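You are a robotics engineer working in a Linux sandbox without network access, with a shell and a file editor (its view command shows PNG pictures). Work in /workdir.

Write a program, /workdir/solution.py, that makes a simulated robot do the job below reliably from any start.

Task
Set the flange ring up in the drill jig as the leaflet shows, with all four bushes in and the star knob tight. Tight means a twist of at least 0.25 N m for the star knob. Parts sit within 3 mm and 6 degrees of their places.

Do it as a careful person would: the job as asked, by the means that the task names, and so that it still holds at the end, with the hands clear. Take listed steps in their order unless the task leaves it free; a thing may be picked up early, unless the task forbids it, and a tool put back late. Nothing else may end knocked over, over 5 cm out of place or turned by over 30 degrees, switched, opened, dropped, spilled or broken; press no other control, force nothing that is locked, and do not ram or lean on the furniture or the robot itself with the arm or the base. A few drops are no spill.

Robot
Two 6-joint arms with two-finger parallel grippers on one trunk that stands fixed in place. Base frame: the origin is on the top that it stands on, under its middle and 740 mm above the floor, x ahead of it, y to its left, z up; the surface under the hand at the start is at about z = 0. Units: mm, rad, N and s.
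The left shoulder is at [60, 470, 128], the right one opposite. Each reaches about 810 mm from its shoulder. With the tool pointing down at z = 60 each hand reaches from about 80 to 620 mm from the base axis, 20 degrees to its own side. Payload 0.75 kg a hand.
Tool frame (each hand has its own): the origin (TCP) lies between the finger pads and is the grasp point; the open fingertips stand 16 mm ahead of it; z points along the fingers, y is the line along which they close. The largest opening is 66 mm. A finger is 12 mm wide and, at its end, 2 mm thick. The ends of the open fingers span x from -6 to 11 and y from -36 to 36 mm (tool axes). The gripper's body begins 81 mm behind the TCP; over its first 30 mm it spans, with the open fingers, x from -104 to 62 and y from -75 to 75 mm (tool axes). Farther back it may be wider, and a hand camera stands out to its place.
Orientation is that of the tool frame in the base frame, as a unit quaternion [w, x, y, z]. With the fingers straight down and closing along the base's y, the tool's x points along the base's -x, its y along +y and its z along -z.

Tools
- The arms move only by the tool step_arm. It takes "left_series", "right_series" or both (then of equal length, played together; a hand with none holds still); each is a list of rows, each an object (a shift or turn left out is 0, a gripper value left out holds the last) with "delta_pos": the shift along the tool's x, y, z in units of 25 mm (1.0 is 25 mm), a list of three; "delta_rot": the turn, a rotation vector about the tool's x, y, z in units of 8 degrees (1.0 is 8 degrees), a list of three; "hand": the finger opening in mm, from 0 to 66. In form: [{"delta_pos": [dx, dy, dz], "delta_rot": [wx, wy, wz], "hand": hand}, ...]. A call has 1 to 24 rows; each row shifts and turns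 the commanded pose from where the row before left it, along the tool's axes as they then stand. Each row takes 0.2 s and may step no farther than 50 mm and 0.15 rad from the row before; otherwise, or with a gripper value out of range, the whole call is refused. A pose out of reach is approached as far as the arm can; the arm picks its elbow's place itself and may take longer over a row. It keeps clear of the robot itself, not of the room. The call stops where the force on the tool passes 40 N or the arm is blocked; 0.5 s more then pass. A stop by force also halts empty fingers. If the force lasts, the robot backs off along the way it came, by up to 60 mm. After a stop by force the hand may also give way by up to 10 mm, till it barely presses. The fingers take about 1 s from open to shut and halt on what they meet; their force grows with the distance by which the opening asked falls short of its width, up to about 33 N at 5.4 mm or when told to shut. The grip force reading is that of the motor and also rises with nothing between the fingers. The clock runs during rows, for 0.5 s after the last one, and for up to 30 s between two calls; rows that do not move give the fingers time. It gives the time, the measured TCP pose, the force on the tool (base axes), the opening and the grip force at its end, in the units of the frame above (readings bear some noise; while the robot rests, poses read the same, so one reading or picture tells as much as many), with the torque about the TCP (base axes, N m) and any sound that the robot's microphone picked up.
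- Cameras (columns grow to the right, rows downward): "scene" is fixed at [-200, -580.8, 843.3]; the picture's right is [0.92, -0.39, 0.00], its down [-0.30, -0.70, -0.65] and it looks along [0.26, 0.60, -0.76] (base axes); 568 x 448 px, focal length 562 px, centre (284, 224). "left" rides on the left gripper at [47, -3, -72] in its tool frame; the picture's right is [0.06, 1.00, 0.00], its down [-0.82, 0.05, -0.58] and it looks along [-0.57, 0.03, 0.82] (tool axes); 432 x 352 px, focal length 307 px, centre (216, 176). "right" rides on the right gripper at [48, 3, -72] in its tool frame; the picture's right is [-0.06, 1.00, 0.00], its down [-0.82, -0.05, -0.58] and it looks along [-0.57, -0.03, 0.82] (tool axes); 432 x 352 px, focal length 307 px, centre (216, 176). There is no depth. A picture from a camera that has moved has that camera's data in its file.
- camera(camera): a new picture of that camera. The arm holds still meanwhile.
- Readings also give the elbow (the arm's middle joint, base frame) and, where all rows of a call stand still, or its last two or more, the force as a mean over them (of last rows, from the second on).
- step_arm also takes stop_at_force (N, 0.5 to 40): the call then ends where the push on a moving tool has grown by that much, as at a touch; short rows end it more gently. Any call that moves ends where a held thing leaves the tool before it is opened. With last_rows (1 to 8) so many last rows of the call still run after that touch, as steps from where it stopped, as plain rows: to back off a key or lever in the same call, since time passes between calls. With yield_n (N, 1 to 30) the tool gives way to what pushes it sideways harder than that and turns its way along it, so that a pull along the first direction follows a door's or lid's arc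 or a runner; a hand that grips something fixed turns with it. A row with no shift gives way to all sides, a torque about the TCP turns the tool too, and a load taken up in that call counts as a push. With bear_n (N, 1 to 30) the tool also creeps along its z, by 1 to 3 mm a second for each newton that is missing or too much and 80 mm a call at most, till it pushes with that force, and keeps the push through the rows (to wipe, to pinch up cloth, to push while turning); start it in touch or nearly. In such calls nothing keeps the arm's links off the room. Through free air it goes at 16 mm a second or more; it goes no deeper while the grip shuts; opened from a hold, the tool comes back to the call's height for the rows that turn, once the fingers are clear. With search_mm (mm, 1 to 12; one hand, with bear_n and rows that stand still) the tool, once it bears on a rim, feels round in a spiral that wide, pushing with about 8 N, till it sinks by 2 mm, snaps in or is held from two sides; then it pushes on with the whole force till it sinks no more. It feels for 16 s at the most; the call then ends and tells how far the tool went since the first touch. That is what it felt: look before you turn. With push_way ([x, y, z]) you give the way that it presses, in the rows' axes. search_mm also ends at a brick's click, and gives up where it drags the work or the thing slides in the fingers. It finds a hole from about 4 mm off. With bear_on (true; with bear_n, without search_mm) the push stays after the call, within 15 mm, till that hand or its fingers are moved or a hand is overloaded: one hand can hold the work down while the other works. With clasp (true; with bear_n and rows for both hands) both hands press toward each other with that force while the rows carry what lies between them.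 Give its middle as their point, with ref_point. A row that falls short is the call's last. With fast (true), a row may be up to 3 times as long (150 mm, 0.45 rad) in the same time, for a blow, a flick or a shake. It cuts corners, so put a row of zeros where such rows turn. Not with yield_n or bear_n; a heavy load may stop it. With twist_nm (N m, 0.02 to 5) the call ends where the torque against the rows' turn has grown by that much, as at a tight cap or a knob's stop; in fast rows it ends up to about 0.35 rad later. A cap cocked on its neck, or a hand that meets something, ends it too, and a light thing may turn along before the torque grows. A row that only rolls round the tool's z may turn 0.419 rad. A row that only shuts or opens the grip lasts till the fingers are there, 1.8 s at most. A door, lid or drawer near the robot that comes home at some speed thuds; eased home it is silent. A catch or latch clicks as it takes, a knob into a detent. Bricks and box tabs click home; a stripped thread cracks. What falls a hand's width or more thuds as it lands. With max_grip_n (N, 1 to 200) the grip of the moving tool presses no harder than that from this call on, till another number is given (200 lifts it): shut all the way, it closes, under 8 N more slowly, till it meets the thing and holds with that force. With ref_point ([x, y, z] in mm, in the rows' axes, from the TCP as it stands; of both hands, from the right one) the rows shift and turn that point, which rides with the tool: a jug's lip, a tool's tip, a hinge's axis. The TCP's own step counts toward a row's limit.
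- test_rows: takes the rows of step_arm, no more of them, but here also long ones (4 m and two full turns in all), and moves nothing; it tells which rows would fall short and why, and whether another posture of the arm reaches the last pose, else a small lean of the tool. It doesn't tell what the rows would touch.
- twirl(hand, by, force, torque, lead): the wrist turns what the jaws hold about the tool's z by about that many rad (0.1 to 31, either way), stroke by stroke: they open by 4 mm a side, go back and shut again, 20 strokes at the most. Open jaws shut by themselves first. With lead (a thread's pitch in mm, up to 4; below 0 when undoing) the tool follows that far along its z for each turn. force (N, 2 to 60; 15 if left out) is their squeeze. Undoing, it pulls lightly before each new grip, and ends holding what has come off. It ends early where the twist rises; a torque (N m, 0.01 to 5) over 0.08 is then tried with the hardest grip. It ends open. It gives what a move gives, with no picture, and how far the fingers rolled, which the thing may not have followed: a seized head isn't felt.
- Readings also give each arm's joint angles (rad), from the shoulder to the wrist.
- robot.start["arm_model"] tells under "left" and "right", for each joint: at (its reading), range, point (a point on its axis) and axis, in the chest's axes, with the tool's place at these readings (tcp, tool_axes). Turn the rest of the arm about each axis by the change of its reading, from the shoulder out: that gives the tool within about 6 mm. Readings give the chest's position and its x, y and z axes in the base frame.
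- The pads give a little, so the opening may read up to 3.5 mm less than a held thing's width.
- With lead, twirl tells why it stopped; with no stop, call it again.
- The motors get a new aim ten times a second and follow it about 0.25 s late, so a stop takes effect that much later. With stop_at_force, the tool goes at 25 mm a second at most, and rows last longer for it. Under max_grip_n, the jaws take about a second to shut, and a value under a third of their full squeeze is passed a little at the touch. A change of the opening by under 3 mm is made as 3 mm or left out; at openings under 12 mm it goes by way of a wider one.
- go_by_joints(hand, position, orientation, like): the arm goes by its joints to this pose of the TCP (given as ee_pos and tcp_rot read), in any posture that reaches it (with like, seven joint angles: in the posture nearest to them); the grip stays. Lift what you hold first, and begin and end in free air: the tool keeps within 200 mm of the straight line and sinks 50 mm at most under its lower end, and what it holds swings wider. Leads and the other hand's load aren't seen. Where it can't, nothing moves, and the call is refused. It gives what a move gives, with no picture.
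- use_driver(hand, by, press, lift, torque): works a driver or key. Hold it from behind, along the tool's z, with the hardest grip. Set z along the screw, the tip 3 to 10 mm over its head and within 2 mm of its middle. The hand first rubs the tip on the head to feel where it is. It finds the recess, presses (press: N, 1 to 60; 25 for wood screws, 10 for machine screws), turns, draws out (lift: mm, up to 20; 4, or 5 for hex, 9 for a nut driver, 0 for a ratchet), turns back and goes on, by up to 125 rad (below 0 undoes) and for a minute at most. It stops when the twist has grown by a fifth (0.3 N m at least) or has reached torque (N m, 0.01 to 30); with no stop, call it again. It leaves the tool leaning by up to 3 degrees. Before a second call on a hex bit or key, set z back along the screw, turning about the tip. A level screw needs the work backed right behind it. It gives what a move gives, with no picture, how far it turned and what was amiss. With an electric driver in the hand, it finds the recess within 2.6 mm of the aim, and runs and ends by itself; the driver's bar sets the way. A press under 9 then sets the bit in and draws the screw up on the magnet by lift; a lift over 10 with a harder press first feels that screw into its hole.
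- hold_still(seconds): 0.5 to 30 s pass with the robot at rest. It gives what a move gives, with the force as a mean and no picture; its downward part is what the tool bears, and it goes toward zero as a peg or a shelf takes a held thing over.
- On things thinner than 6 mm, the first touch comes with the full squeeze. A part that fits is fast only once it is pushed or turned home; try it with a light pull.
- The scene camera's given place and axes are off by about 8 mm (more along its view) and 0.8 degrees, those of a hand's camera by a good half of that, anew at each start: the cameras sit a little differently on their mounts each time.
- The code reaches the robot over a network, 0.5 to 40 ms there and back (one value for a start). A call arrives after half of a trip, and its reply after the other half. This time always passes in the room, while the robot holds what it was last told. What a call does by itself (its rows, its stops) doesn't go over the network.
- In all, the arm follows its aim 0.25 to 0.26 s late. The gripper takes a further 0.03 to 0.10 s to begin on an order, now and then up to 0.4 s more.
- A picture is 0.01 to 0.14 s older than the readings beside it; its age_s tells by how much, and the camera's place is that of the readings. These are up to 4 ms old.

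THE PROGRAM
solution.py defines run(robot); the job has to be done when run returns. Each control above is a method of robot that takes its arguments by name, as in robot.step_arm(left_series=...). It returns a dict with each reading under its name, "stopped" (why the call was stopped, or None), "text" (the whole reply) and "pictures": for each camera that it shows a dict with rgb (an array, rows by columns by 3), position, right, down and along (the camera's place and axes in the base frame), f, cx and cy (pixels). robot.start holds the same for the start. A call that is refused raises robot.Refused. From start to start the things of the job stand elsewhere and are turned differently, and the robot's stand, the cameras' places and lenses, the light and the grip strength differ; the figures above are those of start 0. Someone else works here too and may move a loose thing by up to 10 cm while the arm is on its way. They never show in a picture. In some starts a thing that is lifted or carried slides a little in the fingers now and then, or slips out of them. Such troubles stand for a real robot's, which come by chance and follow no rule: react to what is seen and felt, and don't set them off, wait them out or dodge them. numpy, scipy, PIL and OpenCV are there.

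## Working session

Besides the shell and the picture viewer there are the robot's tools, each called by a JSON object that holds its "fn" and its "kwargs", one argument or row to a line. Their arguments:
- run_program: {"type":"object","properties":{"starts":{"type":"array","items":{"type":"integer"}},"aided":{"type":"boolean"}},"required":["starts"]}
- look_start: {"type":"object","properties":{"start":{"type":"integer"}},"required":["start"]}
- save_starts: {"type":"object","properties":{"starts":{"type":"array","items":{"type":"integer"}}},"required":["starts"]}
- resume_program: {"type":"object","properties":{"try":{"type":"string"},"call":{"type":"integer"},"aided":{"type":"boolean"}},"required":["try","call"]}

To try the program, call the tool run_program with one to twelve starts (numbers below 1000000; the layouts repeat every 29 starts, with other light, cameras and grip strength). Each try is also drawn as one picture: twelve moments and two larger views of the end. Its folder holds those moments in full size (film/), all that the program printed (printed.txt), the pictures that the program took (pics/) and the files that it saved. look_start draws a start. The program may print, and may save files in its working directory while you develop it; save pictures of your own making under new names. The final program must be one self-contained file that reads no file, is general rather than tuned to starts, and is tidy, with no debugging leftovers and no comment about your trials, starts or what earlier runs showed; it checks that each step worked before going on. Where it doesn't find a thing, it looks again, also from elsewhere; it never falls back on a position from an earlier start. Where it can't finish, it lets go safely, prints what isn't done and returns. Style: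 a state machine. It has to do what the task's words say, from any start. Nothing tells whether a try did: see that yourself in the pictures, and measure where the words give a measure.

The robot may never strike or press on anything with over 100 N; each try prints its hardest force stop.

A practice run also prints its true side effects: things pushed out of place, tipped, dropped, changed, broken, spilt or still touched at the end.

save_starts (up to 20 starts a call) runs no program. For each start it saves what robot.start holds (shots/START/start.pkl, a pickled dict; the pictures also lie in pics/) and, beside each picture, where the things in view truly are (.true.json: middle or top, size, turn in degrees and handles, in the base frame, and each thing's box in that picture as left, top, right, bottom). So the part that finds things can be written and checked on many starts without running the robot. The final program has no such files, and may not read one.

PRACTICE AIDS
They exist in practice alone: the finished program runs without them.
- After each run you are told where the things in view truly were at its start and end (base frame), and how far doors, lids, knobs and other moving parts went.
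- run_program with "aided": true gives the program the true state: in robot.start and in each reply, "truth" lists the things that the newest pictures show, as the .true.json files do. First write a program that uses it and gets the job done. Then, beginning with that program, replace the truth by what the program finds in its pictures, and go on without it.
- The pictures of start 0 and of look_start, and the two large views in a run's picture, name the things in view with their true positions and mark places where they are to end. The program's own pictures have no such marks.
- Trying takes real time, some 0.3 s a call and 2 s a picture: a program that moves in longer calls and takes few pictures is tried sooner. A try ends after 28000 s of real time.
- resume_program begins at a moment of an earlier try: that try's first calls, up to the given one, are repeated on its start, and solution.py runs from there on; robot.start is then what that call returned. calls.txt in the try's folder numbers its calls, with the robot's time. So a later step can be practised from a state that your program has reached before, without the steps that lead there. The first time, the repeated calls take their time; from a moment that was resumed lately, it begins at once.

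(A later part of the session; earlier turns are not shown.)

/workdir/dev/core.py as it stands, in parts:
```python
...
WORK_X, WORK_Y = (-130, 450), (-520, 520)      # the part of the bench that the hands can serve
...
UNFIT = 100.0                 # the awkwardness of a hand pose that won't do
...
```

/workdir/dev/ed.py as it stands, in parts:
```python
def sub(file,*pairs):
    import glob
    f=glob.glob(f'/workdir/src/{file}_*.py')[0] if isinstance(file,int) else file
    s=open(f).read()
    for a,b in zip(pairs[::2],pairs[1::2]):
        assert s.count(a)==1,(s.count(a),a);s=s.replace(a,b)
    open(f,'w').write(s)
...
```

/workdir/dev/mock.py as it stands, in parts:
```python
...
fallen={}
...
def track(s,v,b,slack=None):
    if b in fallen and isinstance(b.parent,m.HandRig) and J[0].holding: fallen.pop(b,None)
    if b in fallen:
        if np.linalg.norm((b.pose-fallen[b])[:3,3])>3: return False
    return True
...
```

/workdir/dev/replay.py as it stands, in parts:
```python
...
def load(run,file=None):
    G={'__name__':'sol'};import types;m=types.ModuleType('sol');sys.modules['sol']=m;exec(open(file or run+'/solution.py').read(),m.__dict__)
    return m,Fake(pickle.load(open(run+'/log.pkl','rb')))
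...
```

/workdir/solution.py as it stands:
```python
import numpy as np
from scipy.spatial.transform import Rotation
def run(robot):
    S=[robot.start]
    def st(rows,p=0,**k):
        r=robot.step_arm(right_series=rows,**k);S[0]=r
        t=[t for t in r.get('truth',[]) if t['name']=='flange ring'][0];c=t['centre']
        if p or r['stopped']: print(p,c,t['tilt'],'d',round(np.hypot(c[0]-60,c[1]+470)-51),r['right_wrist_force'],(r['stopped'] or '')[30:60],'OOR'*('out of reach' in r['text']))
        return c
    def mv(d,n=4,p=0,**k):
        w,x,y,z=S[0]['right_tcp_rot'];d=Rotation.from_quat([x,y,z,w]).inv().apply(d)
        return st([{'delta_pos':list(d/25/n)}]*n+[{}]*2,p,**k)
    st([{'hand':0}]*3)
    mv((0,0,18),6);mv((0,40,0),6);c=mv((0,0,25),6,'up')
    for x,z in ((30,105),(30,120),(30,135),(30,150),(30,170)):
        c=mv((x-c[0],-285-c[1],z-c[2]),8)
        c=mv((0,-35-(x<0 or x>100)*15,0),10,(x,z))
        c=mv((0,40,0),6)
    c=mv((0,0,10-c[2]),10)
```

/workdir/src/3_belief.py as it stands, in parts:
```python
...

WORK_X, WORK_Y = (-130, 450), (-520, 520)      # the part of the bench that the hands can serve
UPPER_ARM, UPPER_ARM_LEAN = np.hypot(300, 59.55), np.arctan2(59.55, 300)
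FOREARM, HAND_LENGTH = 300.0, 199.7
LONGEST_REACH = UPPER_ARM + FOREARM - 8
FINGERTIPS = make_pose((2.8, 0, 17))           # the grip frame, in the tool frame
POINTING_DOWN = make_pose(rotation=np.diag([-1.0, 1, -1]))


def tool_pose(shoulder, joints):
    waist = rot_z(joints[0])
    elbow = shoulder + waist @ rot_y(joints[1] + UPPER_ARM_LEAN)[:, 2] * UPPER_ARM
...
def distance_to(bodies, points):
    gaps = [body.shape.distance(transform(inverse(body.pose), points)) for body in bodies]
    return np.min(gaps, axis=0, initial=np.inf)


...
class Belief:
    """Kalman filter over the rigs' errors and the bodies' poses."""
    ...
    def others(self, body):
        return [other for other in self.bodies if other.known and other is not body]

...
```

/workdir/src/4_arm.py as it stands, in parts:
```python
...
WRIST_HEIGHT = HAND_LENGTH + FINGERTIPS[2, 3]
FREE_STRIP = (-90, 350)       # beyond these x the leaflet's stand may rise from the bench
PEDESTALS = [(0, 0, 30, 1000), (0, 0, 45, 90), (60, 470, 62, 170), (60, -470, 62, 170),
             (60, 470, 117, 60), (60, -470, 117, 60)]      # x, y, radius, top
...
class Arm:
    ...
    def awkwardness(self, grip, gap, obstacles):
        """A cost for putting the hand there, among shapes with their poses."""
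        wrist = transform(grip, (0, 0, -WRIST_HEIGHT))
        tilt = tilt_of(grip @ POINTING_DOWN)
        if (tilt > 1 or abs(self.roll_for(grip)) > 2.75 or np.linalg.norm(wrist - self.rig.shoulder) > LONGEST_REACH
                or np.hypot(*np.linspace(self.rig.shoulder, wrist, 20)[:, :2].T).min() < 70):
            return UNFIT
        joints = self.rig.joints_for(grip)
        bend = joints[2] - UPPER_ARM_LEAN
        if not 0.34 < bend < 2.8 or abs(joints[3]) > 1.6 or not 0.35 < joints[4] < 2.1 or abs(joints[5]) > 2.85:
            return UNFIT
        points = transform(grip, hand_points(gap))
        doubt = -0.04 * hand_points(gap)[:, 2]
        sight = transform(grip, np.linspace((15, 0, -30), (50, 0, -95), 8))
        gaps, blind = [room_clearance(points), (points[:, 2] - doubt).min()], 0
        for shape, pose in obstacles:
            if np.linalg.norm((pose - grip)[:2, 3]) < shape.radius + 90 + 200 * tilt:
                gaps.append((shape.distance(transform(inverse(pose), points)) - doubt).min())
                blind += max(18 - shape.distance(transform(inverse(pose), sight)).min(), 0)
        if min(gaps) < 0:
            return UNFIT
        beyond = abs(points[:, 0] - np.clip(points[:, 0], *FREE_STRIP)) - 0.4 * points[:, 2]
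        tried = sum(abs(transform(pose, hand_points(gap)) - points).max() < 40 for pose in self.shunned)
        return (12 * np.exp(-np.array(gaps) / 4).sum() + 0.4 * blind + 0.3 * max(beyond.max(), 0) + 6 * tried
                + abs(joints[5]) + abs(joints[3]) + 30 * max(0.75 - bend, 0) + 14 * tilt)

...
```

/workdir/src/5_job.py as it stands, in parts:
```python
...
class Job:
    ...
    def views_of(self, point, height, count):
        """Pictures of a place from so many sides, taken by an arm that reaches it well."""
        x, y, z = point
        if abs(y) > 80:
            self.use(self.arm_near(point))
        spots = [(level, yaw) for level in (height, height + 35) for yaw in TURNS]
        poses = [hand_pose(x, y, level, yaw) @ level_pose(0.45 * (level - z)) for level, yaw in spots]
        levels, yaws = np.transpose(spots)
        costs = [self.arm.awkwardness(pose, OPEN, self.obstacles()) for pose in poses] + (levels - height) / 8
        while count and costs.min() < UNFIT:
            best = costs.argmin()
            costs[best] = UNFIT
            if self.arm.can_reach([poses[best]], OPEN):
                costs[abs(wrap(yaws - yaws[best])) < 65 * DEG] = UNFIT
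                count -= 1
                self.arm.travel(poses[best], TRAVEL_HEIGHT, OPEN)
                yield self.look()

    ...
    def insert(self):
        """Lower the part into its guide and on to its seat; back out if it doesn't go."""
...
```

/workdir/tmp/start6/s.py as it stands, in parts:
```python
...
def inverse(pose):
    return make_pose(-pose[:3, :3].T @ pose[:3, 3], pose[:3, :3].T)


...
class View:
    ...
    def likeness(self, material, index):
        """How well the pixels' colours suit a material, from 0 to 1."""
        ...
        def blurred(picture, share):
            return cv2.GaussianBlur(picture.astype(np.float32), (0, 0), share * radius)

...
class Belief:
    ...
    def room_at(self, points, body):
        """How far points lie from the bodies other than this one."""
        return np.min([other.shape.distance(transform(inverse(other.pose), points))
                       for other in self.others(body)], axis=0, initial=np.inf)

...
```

```bash
cd /workdir; cat src/2_vision.py; cat dev/mk.sh; cat dev/p_drop.py
```

```text
# ---------------------------------------------------------------- pictures

def soft_step(value, middle, width):
    return np.clip((value - middle) / width + 0.5, 0, 1)


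def bench_grid(step, z):
    return np.moveaxis(np.mgrid[WORK_X[0]:WORK_X[1]:step, WORK_Y[0]:WORK_Y[1]:step, z:z + 1][..., 0], 0, -1)


class View:
    """One picture, with what is needed to read edges and colours from it."""

    def __init__(self, picture, rig, gap):
        self.rgb = np.asarray(picture["rgb"], np.float32)
        self.focal = picture["f"]
        self.centre = np.array([picture["cx"], picture["cy"]]) - 0.5
        self.rig, self.gap = rig, gap
        self.camera = rig.camera(rig.errors)
        self.usable = np.zeros(self.rgb.shape[:2], np.uint8)
        self.usable[3:-3, 3:-3] = 1

    def project(self, points):
        """Pixels of points given in the camera's frame."""
        return points[..., :2] / np.maximum(points[..., 2:], 5) * self.focal + self.centre

    def index(self, pixels):
        rows, columns = self.usable.shape
        return (np.clip(np.rint(pixels[..., 1]), 0, rows - 1).astype(int),
                np.clip(np.rint(pixels[..., 0]), 0, columns - 1).astype(int))

    def shows(self, points):
        return self.usable[self.index(self.project(points))] > 0

    def mask_fingers(self, grip_in_camera):
        for side in (-1, 1):
            corners = finger_corners(self.gap, side)
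            corners = np.r_[corners, corners[[-1, 0]] + (0, 80 * side, 0)]
            pixels = self.project(transform(grip_in_camera, corners))
            pixels[0] += 2 * (pixels[0] - pixels[1])
            pixels[-1, 1] = pixels[0, 1]
            outline = [np.rint(pixels).astype(np.int32)]
            cv2.fillPoly(self.usable, outline, 0)
            cv2.polylines(self.usable, outline, True, 0, 7)

    @cached_property
    def tint(self):
        """Log of red to green, of blue to green and of brightness, less those of the bench."""
        logs = np.log(cv2.GaussianBlur(self.rgb, (0, 0), 0.7) + 8)
        tint = np.dstack([logs[..., 0] - logs[..., 1], logs[..., 2] - logs[..., 1], logs.mean(2)])
        lit = tint[(tint[..., 2] > 3.7) & (tint[..., 1] < 0.25) & (self.usable > 0)]
        if len(lit) > 500:
            greenest = np.median(lit[lit[:, 0] < np.percentile(lit[:, 0], 6) + 0.12], axis=0)
            if self.rig.bench_tint is None or greenest[0] < self.rig.bench_tint[0] + 0.08:
                self.rig.bench_tint = greenest
        return tint if self.rig.bench_tint is None else tint - self.rig.bench_tint

    def likeness(self, material, index):
        """How well the pixels' colours suit a material, from 0 to 1."""
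        if material == "finger":
            return soft_step(self.rgb[index].mean(-1), 55, -40)
        red, blue, light = np.moveaxis(self.tint[index], -1, 0)
        if material == "bench":
            return soft_step(red, 0.14, -0.08) * soft_step(abs(blue), 0.17, -0.08)
        if material == "red":
            return soft_step(red + blue, 0.65, 0.3)
        if material == "brass":
            return soft_step(blue, -0.22, -0.16) * soft_step(red + blue, 0.6, -0.3)
        if material == "dark":
            return soft_step(light, -0.2, -0.5)
        grey = soft_step(red, 0.15, 0.08) * soft_step(red, 0.6, -0.15) * soft_step(blue, -0.27, 0.1)
        if material == "wood":
            return grey * soft_step(light, 0, 0.3) * np.maximum(soft_step(blue, -0.03, -0.06),
                                                                soft_step(light, 0.5, 0.2))
        if material == "black":
            return grey * soft_step(light, -0.1, -0.4)
        if material == "iron":
            return grey * soft_step(blue, 0.02, 0.05) * soft_step(light, -0.7, 0.3)
        return grey * soft_step(blue, -0.06, 0.06) * soft_step(light, -0.45, 0.3)

    def colour_scores(self, shape, poses, unseen=0.4):
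        """For each pose in the camera's frame, how well each colour patch is met."""
        scores = []
        for material, points in shape.patches:
            seen = np.einsum("kij,nj->kni", poses[:, :3, :3], points) + poses[:, None, :3, 3]
            index = self.index(self.project(seen))
            scores.append(np.where(self.usable[index], self.likeness(material, index), unseen).mean(1))
        return np.array(scores).T

    def blobs(self, material, radius):
        """Rays toward patches of a material and about this radius that stand out all round, the clearest first."""
        def blurred(picture, width):
            return cv2.GaussianBlur(picture.astype(np.float32), (0, 0), width)

        grid = bench_grid(radius / 5, 12)
        index = self.index(self.project(transform(inverse(self.camera), grid)))
        tint = self.tint[index] * (2, 2, 1)
        looks = np.dstack([tint, 2 * np.linalg.norm(tint - blurred(tint, 1.5), axis=2)])
        inside, outside = blurred(looks, 2.2), blurred(looks, 1.2)
        contrasts = np.sort([np.linalg.norm(inside - np.roll(outside, shift, (0, 1)), axis=2)
                             for shift in np.rint(ring_points(11, 0, 12)[:, :2]).astype(int)], axis=0)
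        scores = contrasts[1:5].mean(0) * blurred((self.likeness(material, index) + 0.03) * self.usable[index], 2.5)
        scores[blurred(self.usable[index], 1.5) < 0.9] = 0
        while scores.max() > 0.08:
            cell = cv2.minMaxLoc(scores)[3]
            cv2.circle(scores, cell, 9, 0, -1)
            yield grid[cell[::-1]] - self.camera[:3, 3]

    @cached_property
    def edge_maps(self):
        """For eight directions, whether an edge with that normal lies close to a pixel."""
        smooth = cv2.GaussianBlur(self.rgb, (0, 0), 1.0)
        across, down = cv2.Sobel(smooth, -1, 1, 0) / 8, cv2.Sobel(smooth, -1, 0, 1) / 8
        cosine, sine = (across ** 2 - down ** 2).sum(2), 2 * (across * down).sum(2)
        power = np.hypot(cosine, sine) + 1e-6
        strength = soft_step(np.sqrt(power) / (1.5 + 0.02 * smooth.mean(2)), 1.3, 1.6)
        maps = []
        for angle in np.arange(8) * np.pi / 4:
            aligned = soft_step((cosine * np.cos(angle) + sine * np.sin(angle)) / power, 0.7, 0.4)
            near = cv2.GaussianBlur(cv2.dilate(strength * aligned, np.ones((3, 3))), (0, 0), 1.0)
            maps.append(np.where(self.usable, near, 0.3))
        return np.array(maps, np.float32)

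    def trace(self, pixels, normals, reach):
        """Edges along each normal: their offsets in pixels and strengths from 0 to 1."""
        offsets = np.arange(-reach - 2, reach + 2.25, 0.5)
        profile = 0
        for shift in (-1, 0, 1):
            beside = pixels + shift * normals[:, ::-1] * (1, -1)
            grid = (beside[:, None] + offsets[:, None] * normals[:, None]).astype(np.float32)
            profile = profile + cv2.remap(self.rgb, grid, None, cv2.INTER_CUBIC,
                                          borderMode=cv2.BORDER_REPLICATE) / 3
        slope = 2 * np.linalg.norm(gaussian_filter1d(profile, 1.2, axis=1, order=1), axis=2)
        before, middle, after = slope[:, 3:-5], slope[:, 4:-4], slope[:, 5:-3]
        bend = np.minimum(before - 2 * middle + after, -1e-6)
        places = offsets[4:-4] + 0.5 * np.clip(0.5 * (before - after) / bend, -1, 1)
        contrast = np.maximum(middle / (1.5 + 0.02 * profile[:, 4:-4].mean(2)) - 0.5, 0)
        is_peak = (middle >= before) & (middle > after)
        standing_out = middle / (cv2.dilate(middle, np.ones((1, 13))) + 1e-6)
        return places, is_peak * contrast / (contrast + 1) * soft_step(standing_out, 0.3, 0.4)


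def stated_camera_pose(picture):
    axes = np.c_[picture["right"], picture["down"], picture["along"]]
    return make_pose(picture["position"], Rotation.from_matrix(axes).as_matrix())


class Match:
    """Fit of a shape's edges to a picture, from a guessed pose in the camera's frame."""

    EDGE_NOISE = 0.7      # pixels, for each 4 pixels of edge

    def __init__(self, view, shape, guess, covariance, blockers, reaches=(7, 4, 2)):
        self.view, self.shape, self.guess, self.blockers = view, shape, guess, blockers
        self.root = np.linalg.cholesky(covariance + np.diag(spread(0.02, 0.02, 0.01, 0.01) ** 2))
        self.shift = np.zeros(6)      # twist from the guess, in standard deviations
        self.information, self.pull = np.zeros((6, 6)), np.zeros(6)
        self.share = 0.0              # of the sure edges that are in sight
        self.support = 0.0            # of those that are met
        self.quality = 0.0            # how well the edges are met
        self.all_round = 0.0          # the same for the direction of edges that is met worst
        if self.sample():
            self.search_picture()
        for reach in reaches:
            if not self.sample():
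                self.support = self.quality = self.all_round = 0.0
                break
            self.refine(reach)
        self.colours = view.colour_scores(shape, self.pose[None], unseen=0.6)[0]

    @property
    def pose(self):
        return self.guess @ from_twist(self.root @ self.shift)

    @property
    def convincing(self):
        """Steel mirrors the hand or, tipped over, the bench; so a good outline needs no colour."""
        tipped = tilt_of(self.view.camera @ self.pose) > 0.5
        return (self.support > 0.55 and self.share > 0.15 and self.colours[0] > 1.1 - self.support
                or self.support > (0.6 if tipped else 0.88) and self.share > 0.5)

    @cached_property
    def merit(self):
        """How well edges and colour agree, for a fit whose place was not known before."""
        index = self.view.index(self.view.project(transform(self.pose, self.shape.core)))
        colour = self.view.likeness(self.shape.material, index).mean()
        return self.all_round * min(self.share + 0.3, 1) * min(colour + 0.4, 1)

    def sample(self):
        """Pick the edge points in sight; note how they move with the pose."""
        pose, view = self.pose, self.view
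        eye = inverse(pose)[:3, 3]
        edges = self.shape.edges_from(eye)
        edges = edges[~self.shape.hides(edges[:, :3], eye, -0.4)]
        sure_count = edges[:, 6].sum()
        edges = edges[view.shows(transform(pose, edges[:, :3]))]
        for shape, other in self.blockers:
            back = inverse(other)
            edges = edges[~shape.hides(transform(back @ pose, edges[:, :3]), back[:3, 3], 0.8)]
        self.share = edges[:, 6].sum() / max(sure_count, 1)
        if edges[:, 6].sum() < 10:
            return False
        points = transform(pose, edges[:, :3])
        self.pixels = view.project(points)
        steps = view.project(transform(pose, edges[:, :3] + edges[:, 3:6])) - self.pixels
        lengths = np.linalg.norm(steps, axis=1) + 1e-9
        self.normals = steps[:, ::-1] * (1, -1) / lengths[:, None]
        self.weights, self.sure = np.minimum(lengths / 4, 1), edges[:, 6]
        moves = [np.broadcast_to(axis, points.shape) for axis in np.eye(3)]
        moves += [np.cross(axis, edges[:, :3]) for axis in np.eye(3)]
        moves = np.einsum("ij,knj->nik", pose[:3, :3], np.array(moves))
        depth = points[:, 2, None, None]
        self.flow = view.focal / depth * (moves[:, :2] - points[:, :2, None] / depth * moves[:, 2:])
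        self.slopes = np.einsum("ni,nik->nk", self.normals, self.flow)
        return True

    def trial_shifts(self, step, reach, most):
        """Grid of pose changes, `step` pixels apart, along the directions that show most."""
        scaled = self.slopes @ self.root * np.sqrt(2 * self.weights / self.weights.sum())[:, None]
        _, gains, directions = np.linalg.svd(scaled, full_matrices=False)
        spans = np.minimum(3 * gains, reach)
        while np.prod(2 * (spans // step) + 1) > most:
            step *= 1.1
        axes = [np.arange(-(span // step), span // step + 1) * step / max(gain, 1e-6)
                for span, gain in zip(spans, gains)]
        return np.stack(np.meshgrid(*axes), -1).reshape(-1, 6) @ directions, step

    def search_picture(self):
        """Where the guess may be many pixels off, try out poses from coarse to fine."""
        reach = 150
        while reach > 4:
            shifts, step = self.trial_shifts(3, reach, 9000)
            if len(shifts) < 20:
                return
            some = slice(None, None, len(self.pixels) // 110 + 1)
            twists = (shifts @ self.root.T).astype(np.float32)
            pixels = self.pixels[some] + np.einsum("nik,hk->hni", self.flow[some], twists, optimize=True)
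            facing = np.rint(np.arctan2(*self.normals[some].T[::-1]) * 8 / np.pi).astype(int) % 8
            weights = self.weights[some] * (0.5 + self.sure[some])
            scores = self.view.edge_maps[(facing, *self.view.index(pixels))] @ weights / weights.sum()
            scores -= 0.008 * ((self.shift + shifts) ** 2).sum(1)
            best = np.argsort(-scores)[:150]
            pose = self.pose
            poses = np.array([pose @ from_twist(twist) for twist in twists[best]])
            colours = self.view.colour_scores(self.shape, poses).mean(1)
            self.shift = self.shift + shifts[best[np.argmax(scores[best] + 0.5 * colours)]]
            reach = 1.5 * step if step > 3.5 and self.sample() else 0

    def refine(self, reach):
        places, strengths = self.view.trace(self.pixels, self.normals, reach)
        slopes, rows = self.slopes @ self.root, np.arange(len(places))
        change = np.zeros(6)
        if reach > 2:
            grid = np.arange(-reach, reach + 0.1, 0.25)
            rewards = (strengths[..., None] * np.exp(-(places[..., None] - grid) ** 2 / (0.3 * reach))).max(1)
            shifts, _ = self.trial_shifts(reach / 6, reach * 0.6, 3000)
            cells = np.clip(np.rint((shifts @ slopes.T + reach) * 4), 0, len(grid) - 1).astype(int)
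            scores = rewards[rows, cells] @ self.weights / self.weights.sum()
            change = shifts[np.argmax(scores - 0.004 * ((self.shift + shifts) ** 2).sum(1))]
        for width in (1.5, 1.0, 0.7, 0.6):
            misses = places - (slopes @ change)[:, None]
            fitness = strengths / (1 + (misses / (1.5 * width)) ** 2) ** 2
            nearest = fitness.argmax(1)
            weights = self.weights * fitness[rows, nearest] / self.EDGE_NOISE ** 2
            found = places[rows, nearest]
            change = np.linalg.solve(slopes.T * weights @ slopes + np.eye(6),
                                     slopes.T @ (weights * found) - self.shift)
        self.shift = self.shift + change
        misses = found - slopes @ change
        self.information = self.slopes.T * weights @ self.slopes
        self.pull = self.slopes.T @ (weights * misses)
        met = (abs(misses) < 1.2) & (strengths[rows, nearest] > 0.25)
        self.support = np.average(met, weights=self.weights * self.sure)
        self.quality = np.average(fitness[rows, nearest], weights=self.weights * (0.5 + self.sure))
        directions = self.normals.T * self.weights * fitness[rows, nearest] @ self.normals
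        self.all_round = 2 * np.linalg.eigvalsh(directions)[0] / self.weights.sum()


def candidates(view, shape, count=3):
    """Level poses on the bench at which the picture has the shape's colours."""
    step = np.clip(shape.radius / 7, 3, 8)
    grid = bench_grid(step, 0).reshape(-1, 3)
    to_camera = inverse(view.camera)
    material, points = shape.patches[0]
    probes = ring_points(np.hypot(*points[:, :2].T).min(), points[0, 2], 6)
    index = view.index(view.project(transform(to_camera, grid[:, None] + probes)))
    grid = grid[(view.likeness(material, index) * view.usable[index]).mean(1) > 0.3]
    if not len(grid):
        return []
    yaws = np.arange(0, shape.period, 9 * DEG) if shape.period > 2 else [0.0]
    scores = []
    for yaw in yaws:
        poses = np.tile(to_camera @ level_pose(yaw=yaw), (len(grid), 1, 1))
        poses[:, :3, 3] = transform(to_camera, grid)
        colours = view.colour_scores(shape, poses)
        scores.append(colours.prod(1) ** (1 / colours.shape[1]))
    scores, found = np.array(scores), []
    while len(found) < count and scores.max() > 0.5:
        turn, place = np.unravel_index(scores.argmax(), scores.shape)
        found.append(level_pose(*grid[place], yaws[turn]))
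        scores[:, np.linalg.norm(grid - grid[place], axis=1) < 20] = 0
    return found


#!/bin/bash
# builds dev/core.py (final form) and solution.py (with logging when $1 is given)
cd /workdir; cat src/[0-9]_*.py > dev/core.py
if [ -n "$1" ]; then cat dev/core.py dev/wrap.py dev/snap.py > solution.py; [ -f "$1" ] && cat "$1" >> solution.py; fi; true
import os as _os
_n=int(_os.getcwd().split('start')[-1]) if 'start' in _os.getcwd() else int(_os.environ.get('START',0))
if _n>=1000 and _n%2:
    _rng=np.random.default_rng(_n);_when={};_cnt=[None]
    def _arm_drop(s):
        if s.part not in _when:
            _when[s.part]=_rng.choice([0,1,2],p=[.15,.6,.25]) if _rng.random()<(.45 if s.part.shape.radius<10 else .3)*(1+(_n>=2000)) else None
            _cnt[:]=[_when[s.part],s]
    _patch(Job,'pick',before=_arm_drop)
    _follow=Arm.follow
    def _f(s,grips,*a,**k):
        if _cnt[0] is not None and _cnt[1].holding:
            _cnt[0]-=1
            if _cnt[0]<0:
                _cnt[0]=None;n=int(_rng.uniform(.15,1)*len(grips))+1;aims,_=s.aims_for(grips[:n]);
                if n>2: s.play(aims[:-2])
                s.play(aims[-2:],min(s.gap+14,66));s.play([s.aim]*3);dbg('DROP',_cnt[1].part.name,s.grip[:3,3].round(0))
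                s.slide_to(raised(s.grip,max(0,min(30,100-s.grip[2,3]))));s.set_fingers(0);raise Stopped('dropped')
        return _follow(s,grips,*a,**k)
    Arm.follow=_f
    _give=Job.give_up
    def give_up(s):
        if s.part.shape.radius<20 and not s.holding:
            dbg('NOTE skipped',s.part.name);print('skipped',s.part.name)
            s.steps=[t for t in s.steps if t.part is not s.part];return s.choose
        return _give(s)
    Job.give_up=give_up
```

```bash
cd /workdir; python3 - <<'E'
import json,glob
for n in range(29):
    fs=glob.glob(f'shots/{n}/pics/*scene*.true.json')
    t=json.load(open(fs[0]))
    if n==0: print(json.dumps(t)[:1500])
    L=t if isinstance(t,list) else t.get('things',t)
    xs=[]
    for o in L:
        nm=o.get('name')
        c=o.get('centre') or o.get('middle') or o.get('top')
        if 'leaf' in nm or 'sheet' in nm: print(n,nm,{k:v for k,v in o.items() if k not in('name','box')})
        else: xs.append((c[0],nm))
    print('   ',min(xs),max(xs))
E
```

```text
{"time_s": 0.0, "things": [{"name": "jig base", "centre": [155.0, 47.0, 47.0], "size": [154.0, 124.0, 93.0], "yaw": -90.0, "tilt": 0, "foot_top_z": [0.0, 93.0], "box": [280, 195, 368, 271]}, {"name": "rest button", "centre": [52.0, 333.0, 17.0], "size": [16.0, 16.0, 22.0], "yaw": -103.0, "tilt": 0, "foot_top_z": [6.0, 28.0], "box": [221, 146, 229, 154]}, {"name": "rest button", "centre": [41.0, 286.0, 17.0], "size": [16.0, 16.0, 22.0], "yaw": -103.0, "tilt": 0, "foot_top_z": [6.0, 28.0], "box": [224, 160, 231, 169]}, {"name": "rest button", "centre": [31.0, 240.0, 17.0], "size": [16.0, 16.0, 22.0], "yaw": -103.0, "tilt": 0, "foot_top_z": [6.0, 28.0], "box": [228, 175, 234, 184]}, {"name": "centring boss", "centre": [164.0, 194.0, 25.0], "size": [57.0, 57.0, 50.0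], "yaw": -85.0, "tilt": 0, "foot_top_z": [0.0, 50.0], "box": [283, 163, 311, 193]}, {"name": "flange ring", "centre": [262.0, 366.0, 8.0], "size": [102.0, 102.0, 16.0], "yaw": -90.0, "tilt": 0, "foot_top_z": [0.0, 16.0], "box": [283, 107, 327, 140]}, {"name": "bush plate", "centre": [279.0, -181.0, 14.0], "size": [140.0, 108.0, 28.0], "yaw": -74.0, "tilt": 0, "foot_top_z": [0.0, 28.0], "box": [404, 270, 475, 331]}, {"name": "drill bush", "centre": [78.0, -167.0, 18.0], "size": [18.0, 18.0, 25.0], "yaw": -92.0, "tilt": 0, "foot_top_z": [5.0, 30.0], "box": [332, 321, 343, 335]}, {"name": "drill bush", "centre": [76.0, -215.0, 18.0], "size": [18.0, 18.0, 25.0], "yaw": -92.0, "tilt": 0, "foot_top_z": [5.0, 30.0], "box": [
0 leaflet {'centre': [485.0, 124.0, 133.0], 'size': [420.0, 193.0, 265.0], 'yaw': -91.0, 'tilt': 0, 'foot_top_z': [0.0, 265.0]}
    (31.0, 'rest button') (279.0, 'bush plate')
    (7.0, 'flange ring') (291.0, 'drill bush')
2 leaflet {'centre': [441.0, -32.0, 133.0], 'size': [420.0, 193.0, 265.0], 'yaw': -86.0, 'tilt': 0, 'foot_top_z': [0.0, 265.0]}
    (1.0, 'drill bush') (286.0, 'flange ring')
3 leaflet {'centre': [494.0, 144.0, 133.0], 'size': [420.0, 193.0, 265.0], 'yaw': -88.0, 'tilt': 0, 'foot_top_z': [0.0, 265.0]}
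    (-17.0, 'rest button') (280.0, 'flange ring')
    (23.0, 'bush plate') (313.0, 'rest button')
5 leaflet {'centre': [480.0, -17.0, 133.0], 'size': [420.0, 193.0, 265.0], 'yaw': -98.0, 'tilt': 0, 'foot_top_z': [0.0, 265.0]}
    (15.0, 'drill bush') (284.0, 'flange ring')
    (21.0, 'bush plate') (304.0, 'drill bush')
    (-4.0, 'centring boss') (295.0, 'drill bush')
    (8.0, 'flange ring') (317.0, 'rest button')
    (19.0, 'bush plate') (269.0, 'drill bush')
    (-12.0, 'rest button') (288.0, 'flange ring')
11 leaflet {'centre': [485.0, 83.0, 133.0], 'size': [420.0, 193.0, 265.0], 'yaw': -92.0, 'tilt': 0, 'foot_top_z': [0.0, 265.0]}
    (-15.0, 'drill bush') (280.0, 'bush plate')
    (23.0, 'bush plate') (298.0, 'drill bush')
    (21.0, 'bush plate') (293.0, 'thrust collar')
    (17.0, 'flange ring') (326.0, 'rest button')
15 leaflet {'centre': [464.0, -29.0, 133.0], 'size': [420.0, 193.0, 265.0], 'yaw': -98.0, 'tilt': 0, 'foot_top_z': [0.0, 265.0]}
    (-4.0, 'drill bush') (243.0, 'bush plate')
16 leaflet {'centre': [445.0, -173.0, 133.0], 'size': [420.0, 193.0, 265.0], 'yaw': -92.0, 'tilt': 0, 'foot_top_z': [0.0, 265.0]}
    (-7.0, 'drill bush') (275.0, 'flange ring')
    (5.0, 'flange ring') (312.0, 'drill bush')
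    (-20.0, 'drill bush') (271.0, 'centring boss')
    (15.0, 'flange ring') (327.0, 'rest button')
    (42.0, 'bush plate') (331.0, 'drill bush')
    (17.0, 'bush plate') (323.0, 'drill bush')
    (17.0, 'flange ring') (307.0, 'rest button')
    (46.0, 'bush plate') (307.0, 'rest button')
    (-2.0, 'flange ring') (311.0, 'drill bush')
    (-4.0, 'drill bush') (304.0, 'centring boss')
    (-16.0, 'drill bush') (276.0, 'flange ring')
    (6.0, 'centring boss') (319.0, 'drill bush')
    (11.0, 'flange ring') (296.0, 'button stand')
```

```bash
cd /workdir; cat dev/ed.py; python3 - <<'E'
import sys; sys.path.insert(0,'dev')
from ed import *
sub(2,'''        scores[blurred(self.usable[index], 1.5) < 0.9] = 0
''','''        scores[blurred(self.usable[index], 1.5) < 0.9] = 0
        scores[(beyond_strip(grid) > -10) & (blurred(self.likeness("bench", index), 9) < 0.35)] = 0
''',
'''def soft_step(value, middle, width):''','''WORK_X, WORK_Y = (-130, 450), (-520, 520)      # the part of the bench that the hands can serve
FREE_STRIP = (-90, 345)                        # beyond these x the leaflet's stand may rise from the bench


def beyond_strip(points):
    """How far points reach into the room where the leaflet may lean."""
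    return np.maximum(FREE_STRIP[0] - points[..., 0], points[..., 0] - FREE_STRIP[1]) - 0.4 * points[..., 2]


def soft_step(value, middle, width):''')
sub(3,'''WORK_X, WORK_Y = (-130, 450), (-520, 520)      # the part of the bench that the hands can serve
''','')
sub(4,'''FREE_STRIP = (-90, 350)       # beyond these x the leaflet's stand may rise from the bench
''','',
'''        beyond = abs(points[:, 0] - np.clip(points[:, 0], *FREE_STRIP)) - 0.4 * points[:, 2]
''','',
'''0.4 * blind + 0.3 * max(beyond.max(), 0) + 6 * tried''','''0.4 * blind + max(beyond_strip(points).max(), 0) + 6 * tried''')
sub(5,'''        while count and costs.min() < UNFIT:
''','''        limit = min(costs.min() + 20, UNFIT / 2)
        while count and costs.min() < limit:
''')
E
dev/mk.sh dev/p_drop.py; cat dev/mk3.sh; export OMP_NUM_THREADS=1; time dev/mk3.sh 13 "0 2001"
```

```text
def sub(file,*pairs):
    import glob
    f=glob.glob(f'/workdir/src/{file}_*.py')[0] if isinstance(file,int) else file
    s=open(f).read()
    for a,b in zip(pairs[::2],pairs[1::2]):
        assert s.count(a)==1,(s.count(a),a);s=s.replace(a,b)
    open(f,'w').write(s)
def func(file,name,new):
    """replace a whole def (top-level or method)"""
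    import glob,re
    f=glob.glob(f'/workdir/src/{file}_*.py')[0];L=open(f).read().split('\n')
    i,=[n for n,l in enumerate(L) if re.match(rf'\s*def {name}\(',l)];ind=len(L[i])-len(L[i].lstrip());j=i+1
    while j<len(L) and (not L[j].strip() or len(L[j])-len(L[j].lstrip())>ind): j+=1
    while not L[j-1].strip(): j-=1
    L[i:j+(not new)]=new.strip('\n').split('\n') if new else [];open(f,'w').write('\n'.join(L))
#!/bin/bash
cd /workdir; export OMP_NUM_THREADS=1; for a in "$@"; do python3 dev/mock.py $a 2>&1 | tr '\n' ' '; echo;  grep -E "confirm|plan |skipp|Error" tmp/dbg.txt | grep -v "==" | grep -v "lean 0 .*tilt 0" | grep -v confirm | sed -E 's/  +/ /g; s/NOTE //; s/plan //; s/approach //' | cut -c1-75 | paste - - | head -14; done
~~~~~~~~~~~~~~^^^^^^^^^^^^^^^^^^^^^^^^^^^^^^^^^^^^^^^^^^^^^^^^^^^^^^^^^^^^ TypeError: track() takes from 3 to 4 positional arguments but 5 were given  calls 48 pics 13 real 1 time 103 
TypeError: track() takes from 3 to 4 positional arguments but 5 were given	
~~~~~~~~~~~~~~^^^^^^^^^^^^^^^^^^^^^^^^^^^^^^^^^^^^^^^^^^^^^^^^^^^^^^^^^^^^ TypeError: track() takes from 3 to 4 positional arguments but 5 were given  calls 50 pics 13 real 1 time 109 
[40] left lean 10 roll 0 42 tilt 0 	TypeError: track() takes from 3 to 4 positional arguments but 5 were given
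real	0m3.713s
user	0m3.398s
sys	0m0.170s
```

```bash
cd /workdir; cat dev/mock.py; cat dev/wrap.py; cat dev/snap.py
```

```text
# smoke test: python3 dev/mock.py LAYOUT [START-for-drop-seed]; kinematic robot, oracle vision
import sys,os,pickle,types;sys.path.insert(0,'/workdir/dev');os.chdir('/workdir')
import t4
n=int(sys.argv[1]);os.environ['START']=sys.argv[2] if len(sys.argv)>2 else '0'
m=types.ModuleType('sol');sys.modules['sol']=m;exec(compile(open('solution.py').read(),'/workdir/solution.py','exec'),m.__dict__)
from core import *
truth={b.name:b.local for b in t4.setup(n).loose};J=[];rng=np.random.default_rng(int(os.environ['START']))
class R:
    class Refused(Exception): pass
    start=pickle.load(open(f'shots/{n}/start.pkl','rb'))
    def __init__(s): s.r={k:v for k,v in s.start.items() if k!='pictures'};s.r['text']='';s.aim={d:read_tool(s.start,d) for d in('left','right')};s.turn=0;s.shut=False
    def put(s,d,stop=None):
        arm=J[0].arms[d=='right'];q=joint_angles(arm.rig.shoulder,s.aim[d]);sag,fr=arm.softness(q);q=q+sag-arm.more_sag;q=np.clip(arm.rig.joints,q-fr,q+fr)
        T=tool_pose(arm.rig.shoulder,q);x,y,z,w=Rotation.from_matrix(T[:3,:3]).as_quat()
        s.r=dict(s.r,stopped=stop);s.r[d+'_ee_pos']=list(T[:3,3]);s.r[d+'_tcp_rot']=[w,x,y,z];s.r[d+'_torque']=[0,0,s.shut*.7*max(s.turn-34,0)];return s.r
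    def step_arm(s,twist_nm=None,**k):
        (d,rows),=k.items();d=d[:-7];assert len(rows)<=24;s.r=dict(s.r);s.r['time_s']+=.2*len(rows)+.5;t0=max(s.turn,34)
        for r in rows:
            assert np.linalg.norm(r['delta_pos'])<=2 and np.linalg.norm(r['delta_rot'])*8*DEG<=.15
            s.aim[d]=s.aim[d]@from_twist(np.r_[np.array(r['delta_pos'])*25,np.array(r['delta_rot'])*8*DEG])
            if 'hand' in r:
                assert 0<=r['hand']<=66;j=J[0];s.shut=r['hand']<j.step.grasp.width-5
                s.r[d+'_finger_gap']=r['hand']*(not s.shut) or (0 if j.part.parent is j.arm.rig else j.step.grasp.width-1)
                if s.shut and j.part.parent is j.arm.rig:
                    t=rng.choice(j.part.shape.tilts);g=j.arm.grip
                    while True:
                        p=g[:2,3]+rng.normal(0,60,2)
                        if j.belief.room_at(np.array([[*p,5]]),j.part)[0]>j.part.shape.radius+3 and np.hypot(*p)>60: break
                    fallen[j.part]=level_pose(*p,j.part.shape.depth(t),rng.uniform(0,6.3))@make_pose(rotation=rot_y(t))
            if s.shut and J[0].step.done: s.turn+=r['delta_rot'][2]*8*DEG
            if twist_nm and s.turn>t0+.4: return s.put(d,'torque grew')
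        return s.put(d)
    def go_by_joints(s,hand,position,orientation,like):
        s.aim[hand]=read_tool({'x_ee_pos':position,'x_tcp_rot':orientation},'x');return s.put(hand)
    def test_rows(s,**k): assert len(list(k.values())[0])<=24;return {'text':'every row is in reach'}
    def camera(s,camera): return {'pictures':{camera:s.start['pictures'][camera]}}
fallen={}
init=m.Job.__init__
def i2(s,r): init(s,r);J.append(s)
m.Job.__init__=i2
def track(s,v,b,slack=None):
    if b in fallen and isinstance(b.parent,m.HandRig) and J[0].holding: fallen.pop(b,None)
    if b in fallen:
        if np.linalg.norm((b.pose-fallen[b])[:3,3])>3: return False
    return True
def detect(s,v,b):
    if b in fallen or truth[b.name] is None: return False
    s.place(b,None,truth[b.name],spread(1,1,1,1));return True
m.Belief.track=track;m.Belief.detect=detect;m.Belief.sightings=lambda s,v,b:[fallen[b]]
def settle(s,v,b,p): s.place(b,None,fallen[b],spread(1,1,1,1));return True
m.Belief.settle=settle;m.Belief.absorb=lambda *a:0
def match(s,v,b,slack=None):
    ok=track(s,v,b);return types.SimpleNamespace(convincing=ok,share=1,support=ok*1.,quality=1)
m.Belief.match=match
_=lambda s,v,b,slack=None:types.SimpleNamespace(convincing=True,share=1,support=1,quality=1)
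os.chdir('/workdir/tmp');r=R();m.run(r);print('time',round(r.r['time_s']))

# ======================= development wrapper (not part of the final program)
import pickle as _pickle, traceback as _tb, time as _time
np.set_printoptions(precision=2,suppress=True,linewidth=220)
_LOG=[];_TXT=[]
def dbg(*a):
    _TXT.append(f'[{len(_LOG)-1}] '+' '.join(f'{x:.2f}' if isinstance(x,(float,np.floating)) else str(x) for x in a))
class _Rec:
    def __init__(s,r): s._r=r;s.start=r.start;s.Refused=r.Refused;_LOG.append(('start',{},r.start))
    def __getattr__(s,n):
        f=getattr(s._r,n)
        def g(**k):
            try: r=f(**k)
            except s.Refused as e:
                _LOG.append((n,k,'REFUSED '+str(e)));dbg('REFUSED',n,e);raise
            _LOG.append((n,k,r))
            if n not in('camera','test_rows'):
                extra=[l for l in r['text'].split('\n') if not l.startswith(('left_','right_','time_s','chest','left joints','right joints'))]
                if r.get('stopped') and 'torque grew' not in r['stopped'] or n not in('step_arm','go_by_joints') or not r.get('stopped') and len(' '.join(extra))>70: dbg('   TEXT',n,r.get('stopped'),' '.join(extra)[:400])
            return r
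        return g
_run=run
def run(robot):
    t0=_time.time()
    try: globals().get('probe',_run)(_Rec(robot))
    except BaseException: dbg(_tb.format_exc());print(_tb.format_exc()[-150:])
    finally:
        print('calls',len(_LOG),'pics',sum(e[0]=='camera' for e in _LOG),'real',round(_time.time()-t0))
        _pickle.dump(_LOG,open('log.pkl','wb'));open('dbg.txt','w').write('\n'.join(_TXT)+'\n')
def _patch(cls,name,after=None,before=None):
    f=getattr(cls,name)
    def g(s,*a,**k):
        if before: before(s,*a,**k)
        r=f(s,*a,**k)
        if after: after(r,s,*a,**k)
        return r
    g.__name__=name;setattr(cls,name,g)
_STATES='survey search approach pick carry align insert release tighten verify recover seek_fallen withdraw give_up put_down inspect plan'.split()
for _n in _STATES:
    if hasattr(Job,_n): _patch(Job,_n,before=lambda s,*a,n=_n,**k:dbg('==',n,'|',s.part.name,s.arm and s.arm.side,'t',s.arm and s.arm.reply['time_s'],'tries',s.tries[s.part]))
_patch(Job,'retry',before=lambda s,st:dbg('RETRY',s.part.name,st.__name__))
def _fl(r,s,grips,*a,**k):
    g=grips[-1];dbg('  mv',g[:3,3].round(0),'miss',(s.grip-g)[:3,3].round(1),(to_twist(s.grip@inverse(g))[3:]/DEG).round(1),'F',s.reply[s.side+'_wrist_force'],'gap',s.gap)
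_patch(Arm,'follow',after=_fl)
_patch(Arm,'set_fingers',after=lambda r,s,o,**k:dbg('  fingers',o,s.gap,s.reply[s.side+'_gripper_force']))
def _mt(m,s,view,body,slack=None):
    tw=to_twist(inverse(m.guess)@m.pose)
    if m.share>.1: dbg('    m' if slack is None else '    M',body.name,m.convincing,'s',m.support,'q',m.quality,'sh',m.share,'c',m.colours[0],tw[:3].round(1),(tw[3:]/DEG).round(1))
_patch(Belief,'match',after=_mt)
_patch(Belief,'detect',after=lambda r,s,v,b:r and dbg('found',b.name,b.pose[:2,3].round(0),round(yaw_of(b.pose)/DEG)))
def _pl(r,s):
    if s.hold is not None and s.part.known: dbg('  plan',s.arm.side,r.__name__,'lean',round(np.arctan2(s.hold[2,0],-s.hold[2,2])/DEG),'roll',round(s.arm.roll_for(s.part.pose@s.hold)/DEG),round(s.arm.roll_for(s.step.goal@level_pose(yaw=s.turn)@s.hold)/DEG),'tilt',round(tilt_of(s.part.pose)/DEG),'' if s.step.carrier else 'NOTE detour','anyhow'*int(s.step.grasp.play>4))
_patch(Job,'plan',after=_pl)
_patch(Arm,'can_reach',after=lambda r,s,g,*a:r or dbg('  unreachable',g[-1][:3,3].round(0),_LOG[-1][2]['text'][20:130]))
_patch(Arm,'coax',before=lambda s,g:dbg('NOTE coax',round(s.grip[2,3]-g[2,3],1)),after=lambda r,s,g:dbg('NOTE coaxed',r))
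_patch(Arm,'roll',after=lambda r,s,a,**k:dbg('  roll',a,s.twist))
_patch(Job,'confirm',after=lambda r,s,b,p:dbg('NOTE confirm',r,b.name,p[:3,3].round(0),round(tilt_of(p)/DEG),*((b.pose[:3,3].round(0),round(tilt_of(b.pose)/DEG)) if r else ())))

# records the pictures of each search and confirm, with the truth
_SN=[];_on=[None]
def _sn_look(view,s):
    if _on[0]:
        _SN.append(dict(kind=_on[0],i=len(_LOG)-1,name=s.lost.name if s.lost else s.part.name,camera=view.camera,usable=view.usable,tint=view.rig.bench_tint,group=_on[1:],
            bodies={b.name:b.pose for b in s.belief.bodies if b.known}))
        _pickle.dump([dict(d,usable=np.packbits(d['usable'])) for d in _SN],open('snap.pkl','wb'))
_patch(Job,'look',after=_sn_look)
def _sn_wrap(name):
    f=getattr(Job,name)
    def g(s,*a):
        old=list(_on);_on[:]=[name,len(_LOG),*a[1:]]
        try: return f(s,*a)
        finally: _on[:]=old
    g.__name__=name;setattr(Job,name,g)
_sn_wrap('search');_sn_wrap('confirm')
```

```bash
cd /workdir; python3 - <<'E'
import sys; sys.path.insert(0,'dev')
from ed import *
sub('dev/mock.py','def track(s,v,b,slack=None):','def track(s,v,b,*slacks):',
"j.belief.room_at(np.array([[*p,5]]),j.part)[0]","m.distance_to(j.belief.others(j.part),np.array([[*p,5]]))[0]",
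"m.Belief.sightings=lambda s,v,b:[fallen[b]]","m.Belief.sightings=lambda s,v,b:[types.SimpleNamespace(merit=.6,pose=inverse(v.camera)@fallen[b])]")
E
export OMP_NUM_THREADS=1; time dev/mk3.sh 13 "0 2001" "20 2003"
```

```text
The flange ring is set up and the star knob is tight. calls 462 pics 108 real 18 time 697 
[89] right lean 20 roll 0 -58 tilt 0 	[317] left lean 10 roll 2 0 tilt 0 
The flange ring is set up and the star knob is tight. calls 981 pics 229 real 33 time 1568 
[40] left lean 10 roll 0 42 tilt 0 	[190] right lean 40 roll 110 -142 tilt 70 
[432] right lean 120 roll 46 -148 tilt 125 detour 	[457] right lean -50 roll 32 74 tilt 90 
[483] right lean 10 roll 2 152 tilt 0 	[534] left lean -140 roll 151 -46 tilt 180 detour 
[560] left lean -50 roll -46 -68 tilt 90 	[638] left lean 40 roll -46 -100 tilt 90 
[712] right lean -100 roll -61 32 tilt 90 detour 	[736] right lean 50 roll -148 -152 tilt 90 
Not done: star knob in its place, star knob tight calls 1157 pics 274 real 120 time 2131 
[80] left lean -180 roll 123 -126 tilt 125 detour anyhow	[105] left lean -110 roll -36 -35 tilt 125 detour 
[129] left lean 40 roll 144 -156 tilt 90 	[187] right lean 10 roll 5 151 tilt 0 
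[332] right lean -10 roll 22 4 tilt 20 	[432] left lean 10 roll -100 32 tilt 0 
[477] left lean -170 roll -142 1 tilt 180 detour anyhow	[503] left lean 130 roll 121 113 tilt 180 detour 
[528] left lean -50 roll -67 42 tilt 90 	[556] left lean 10 roll -104 -7 tilt 0 
[607] right lean 50 roll 29 -153 tilt 70 	[708] left lean -90 roll -149 -67 tilt 90 detour 
[732] left lean -50 roll -67 -76 tilt 90 	[805] right lean 50 roll 123 -91 tilt 55 
real	2m52.371s
user	2m51.404s
sys	0m0.342s
```

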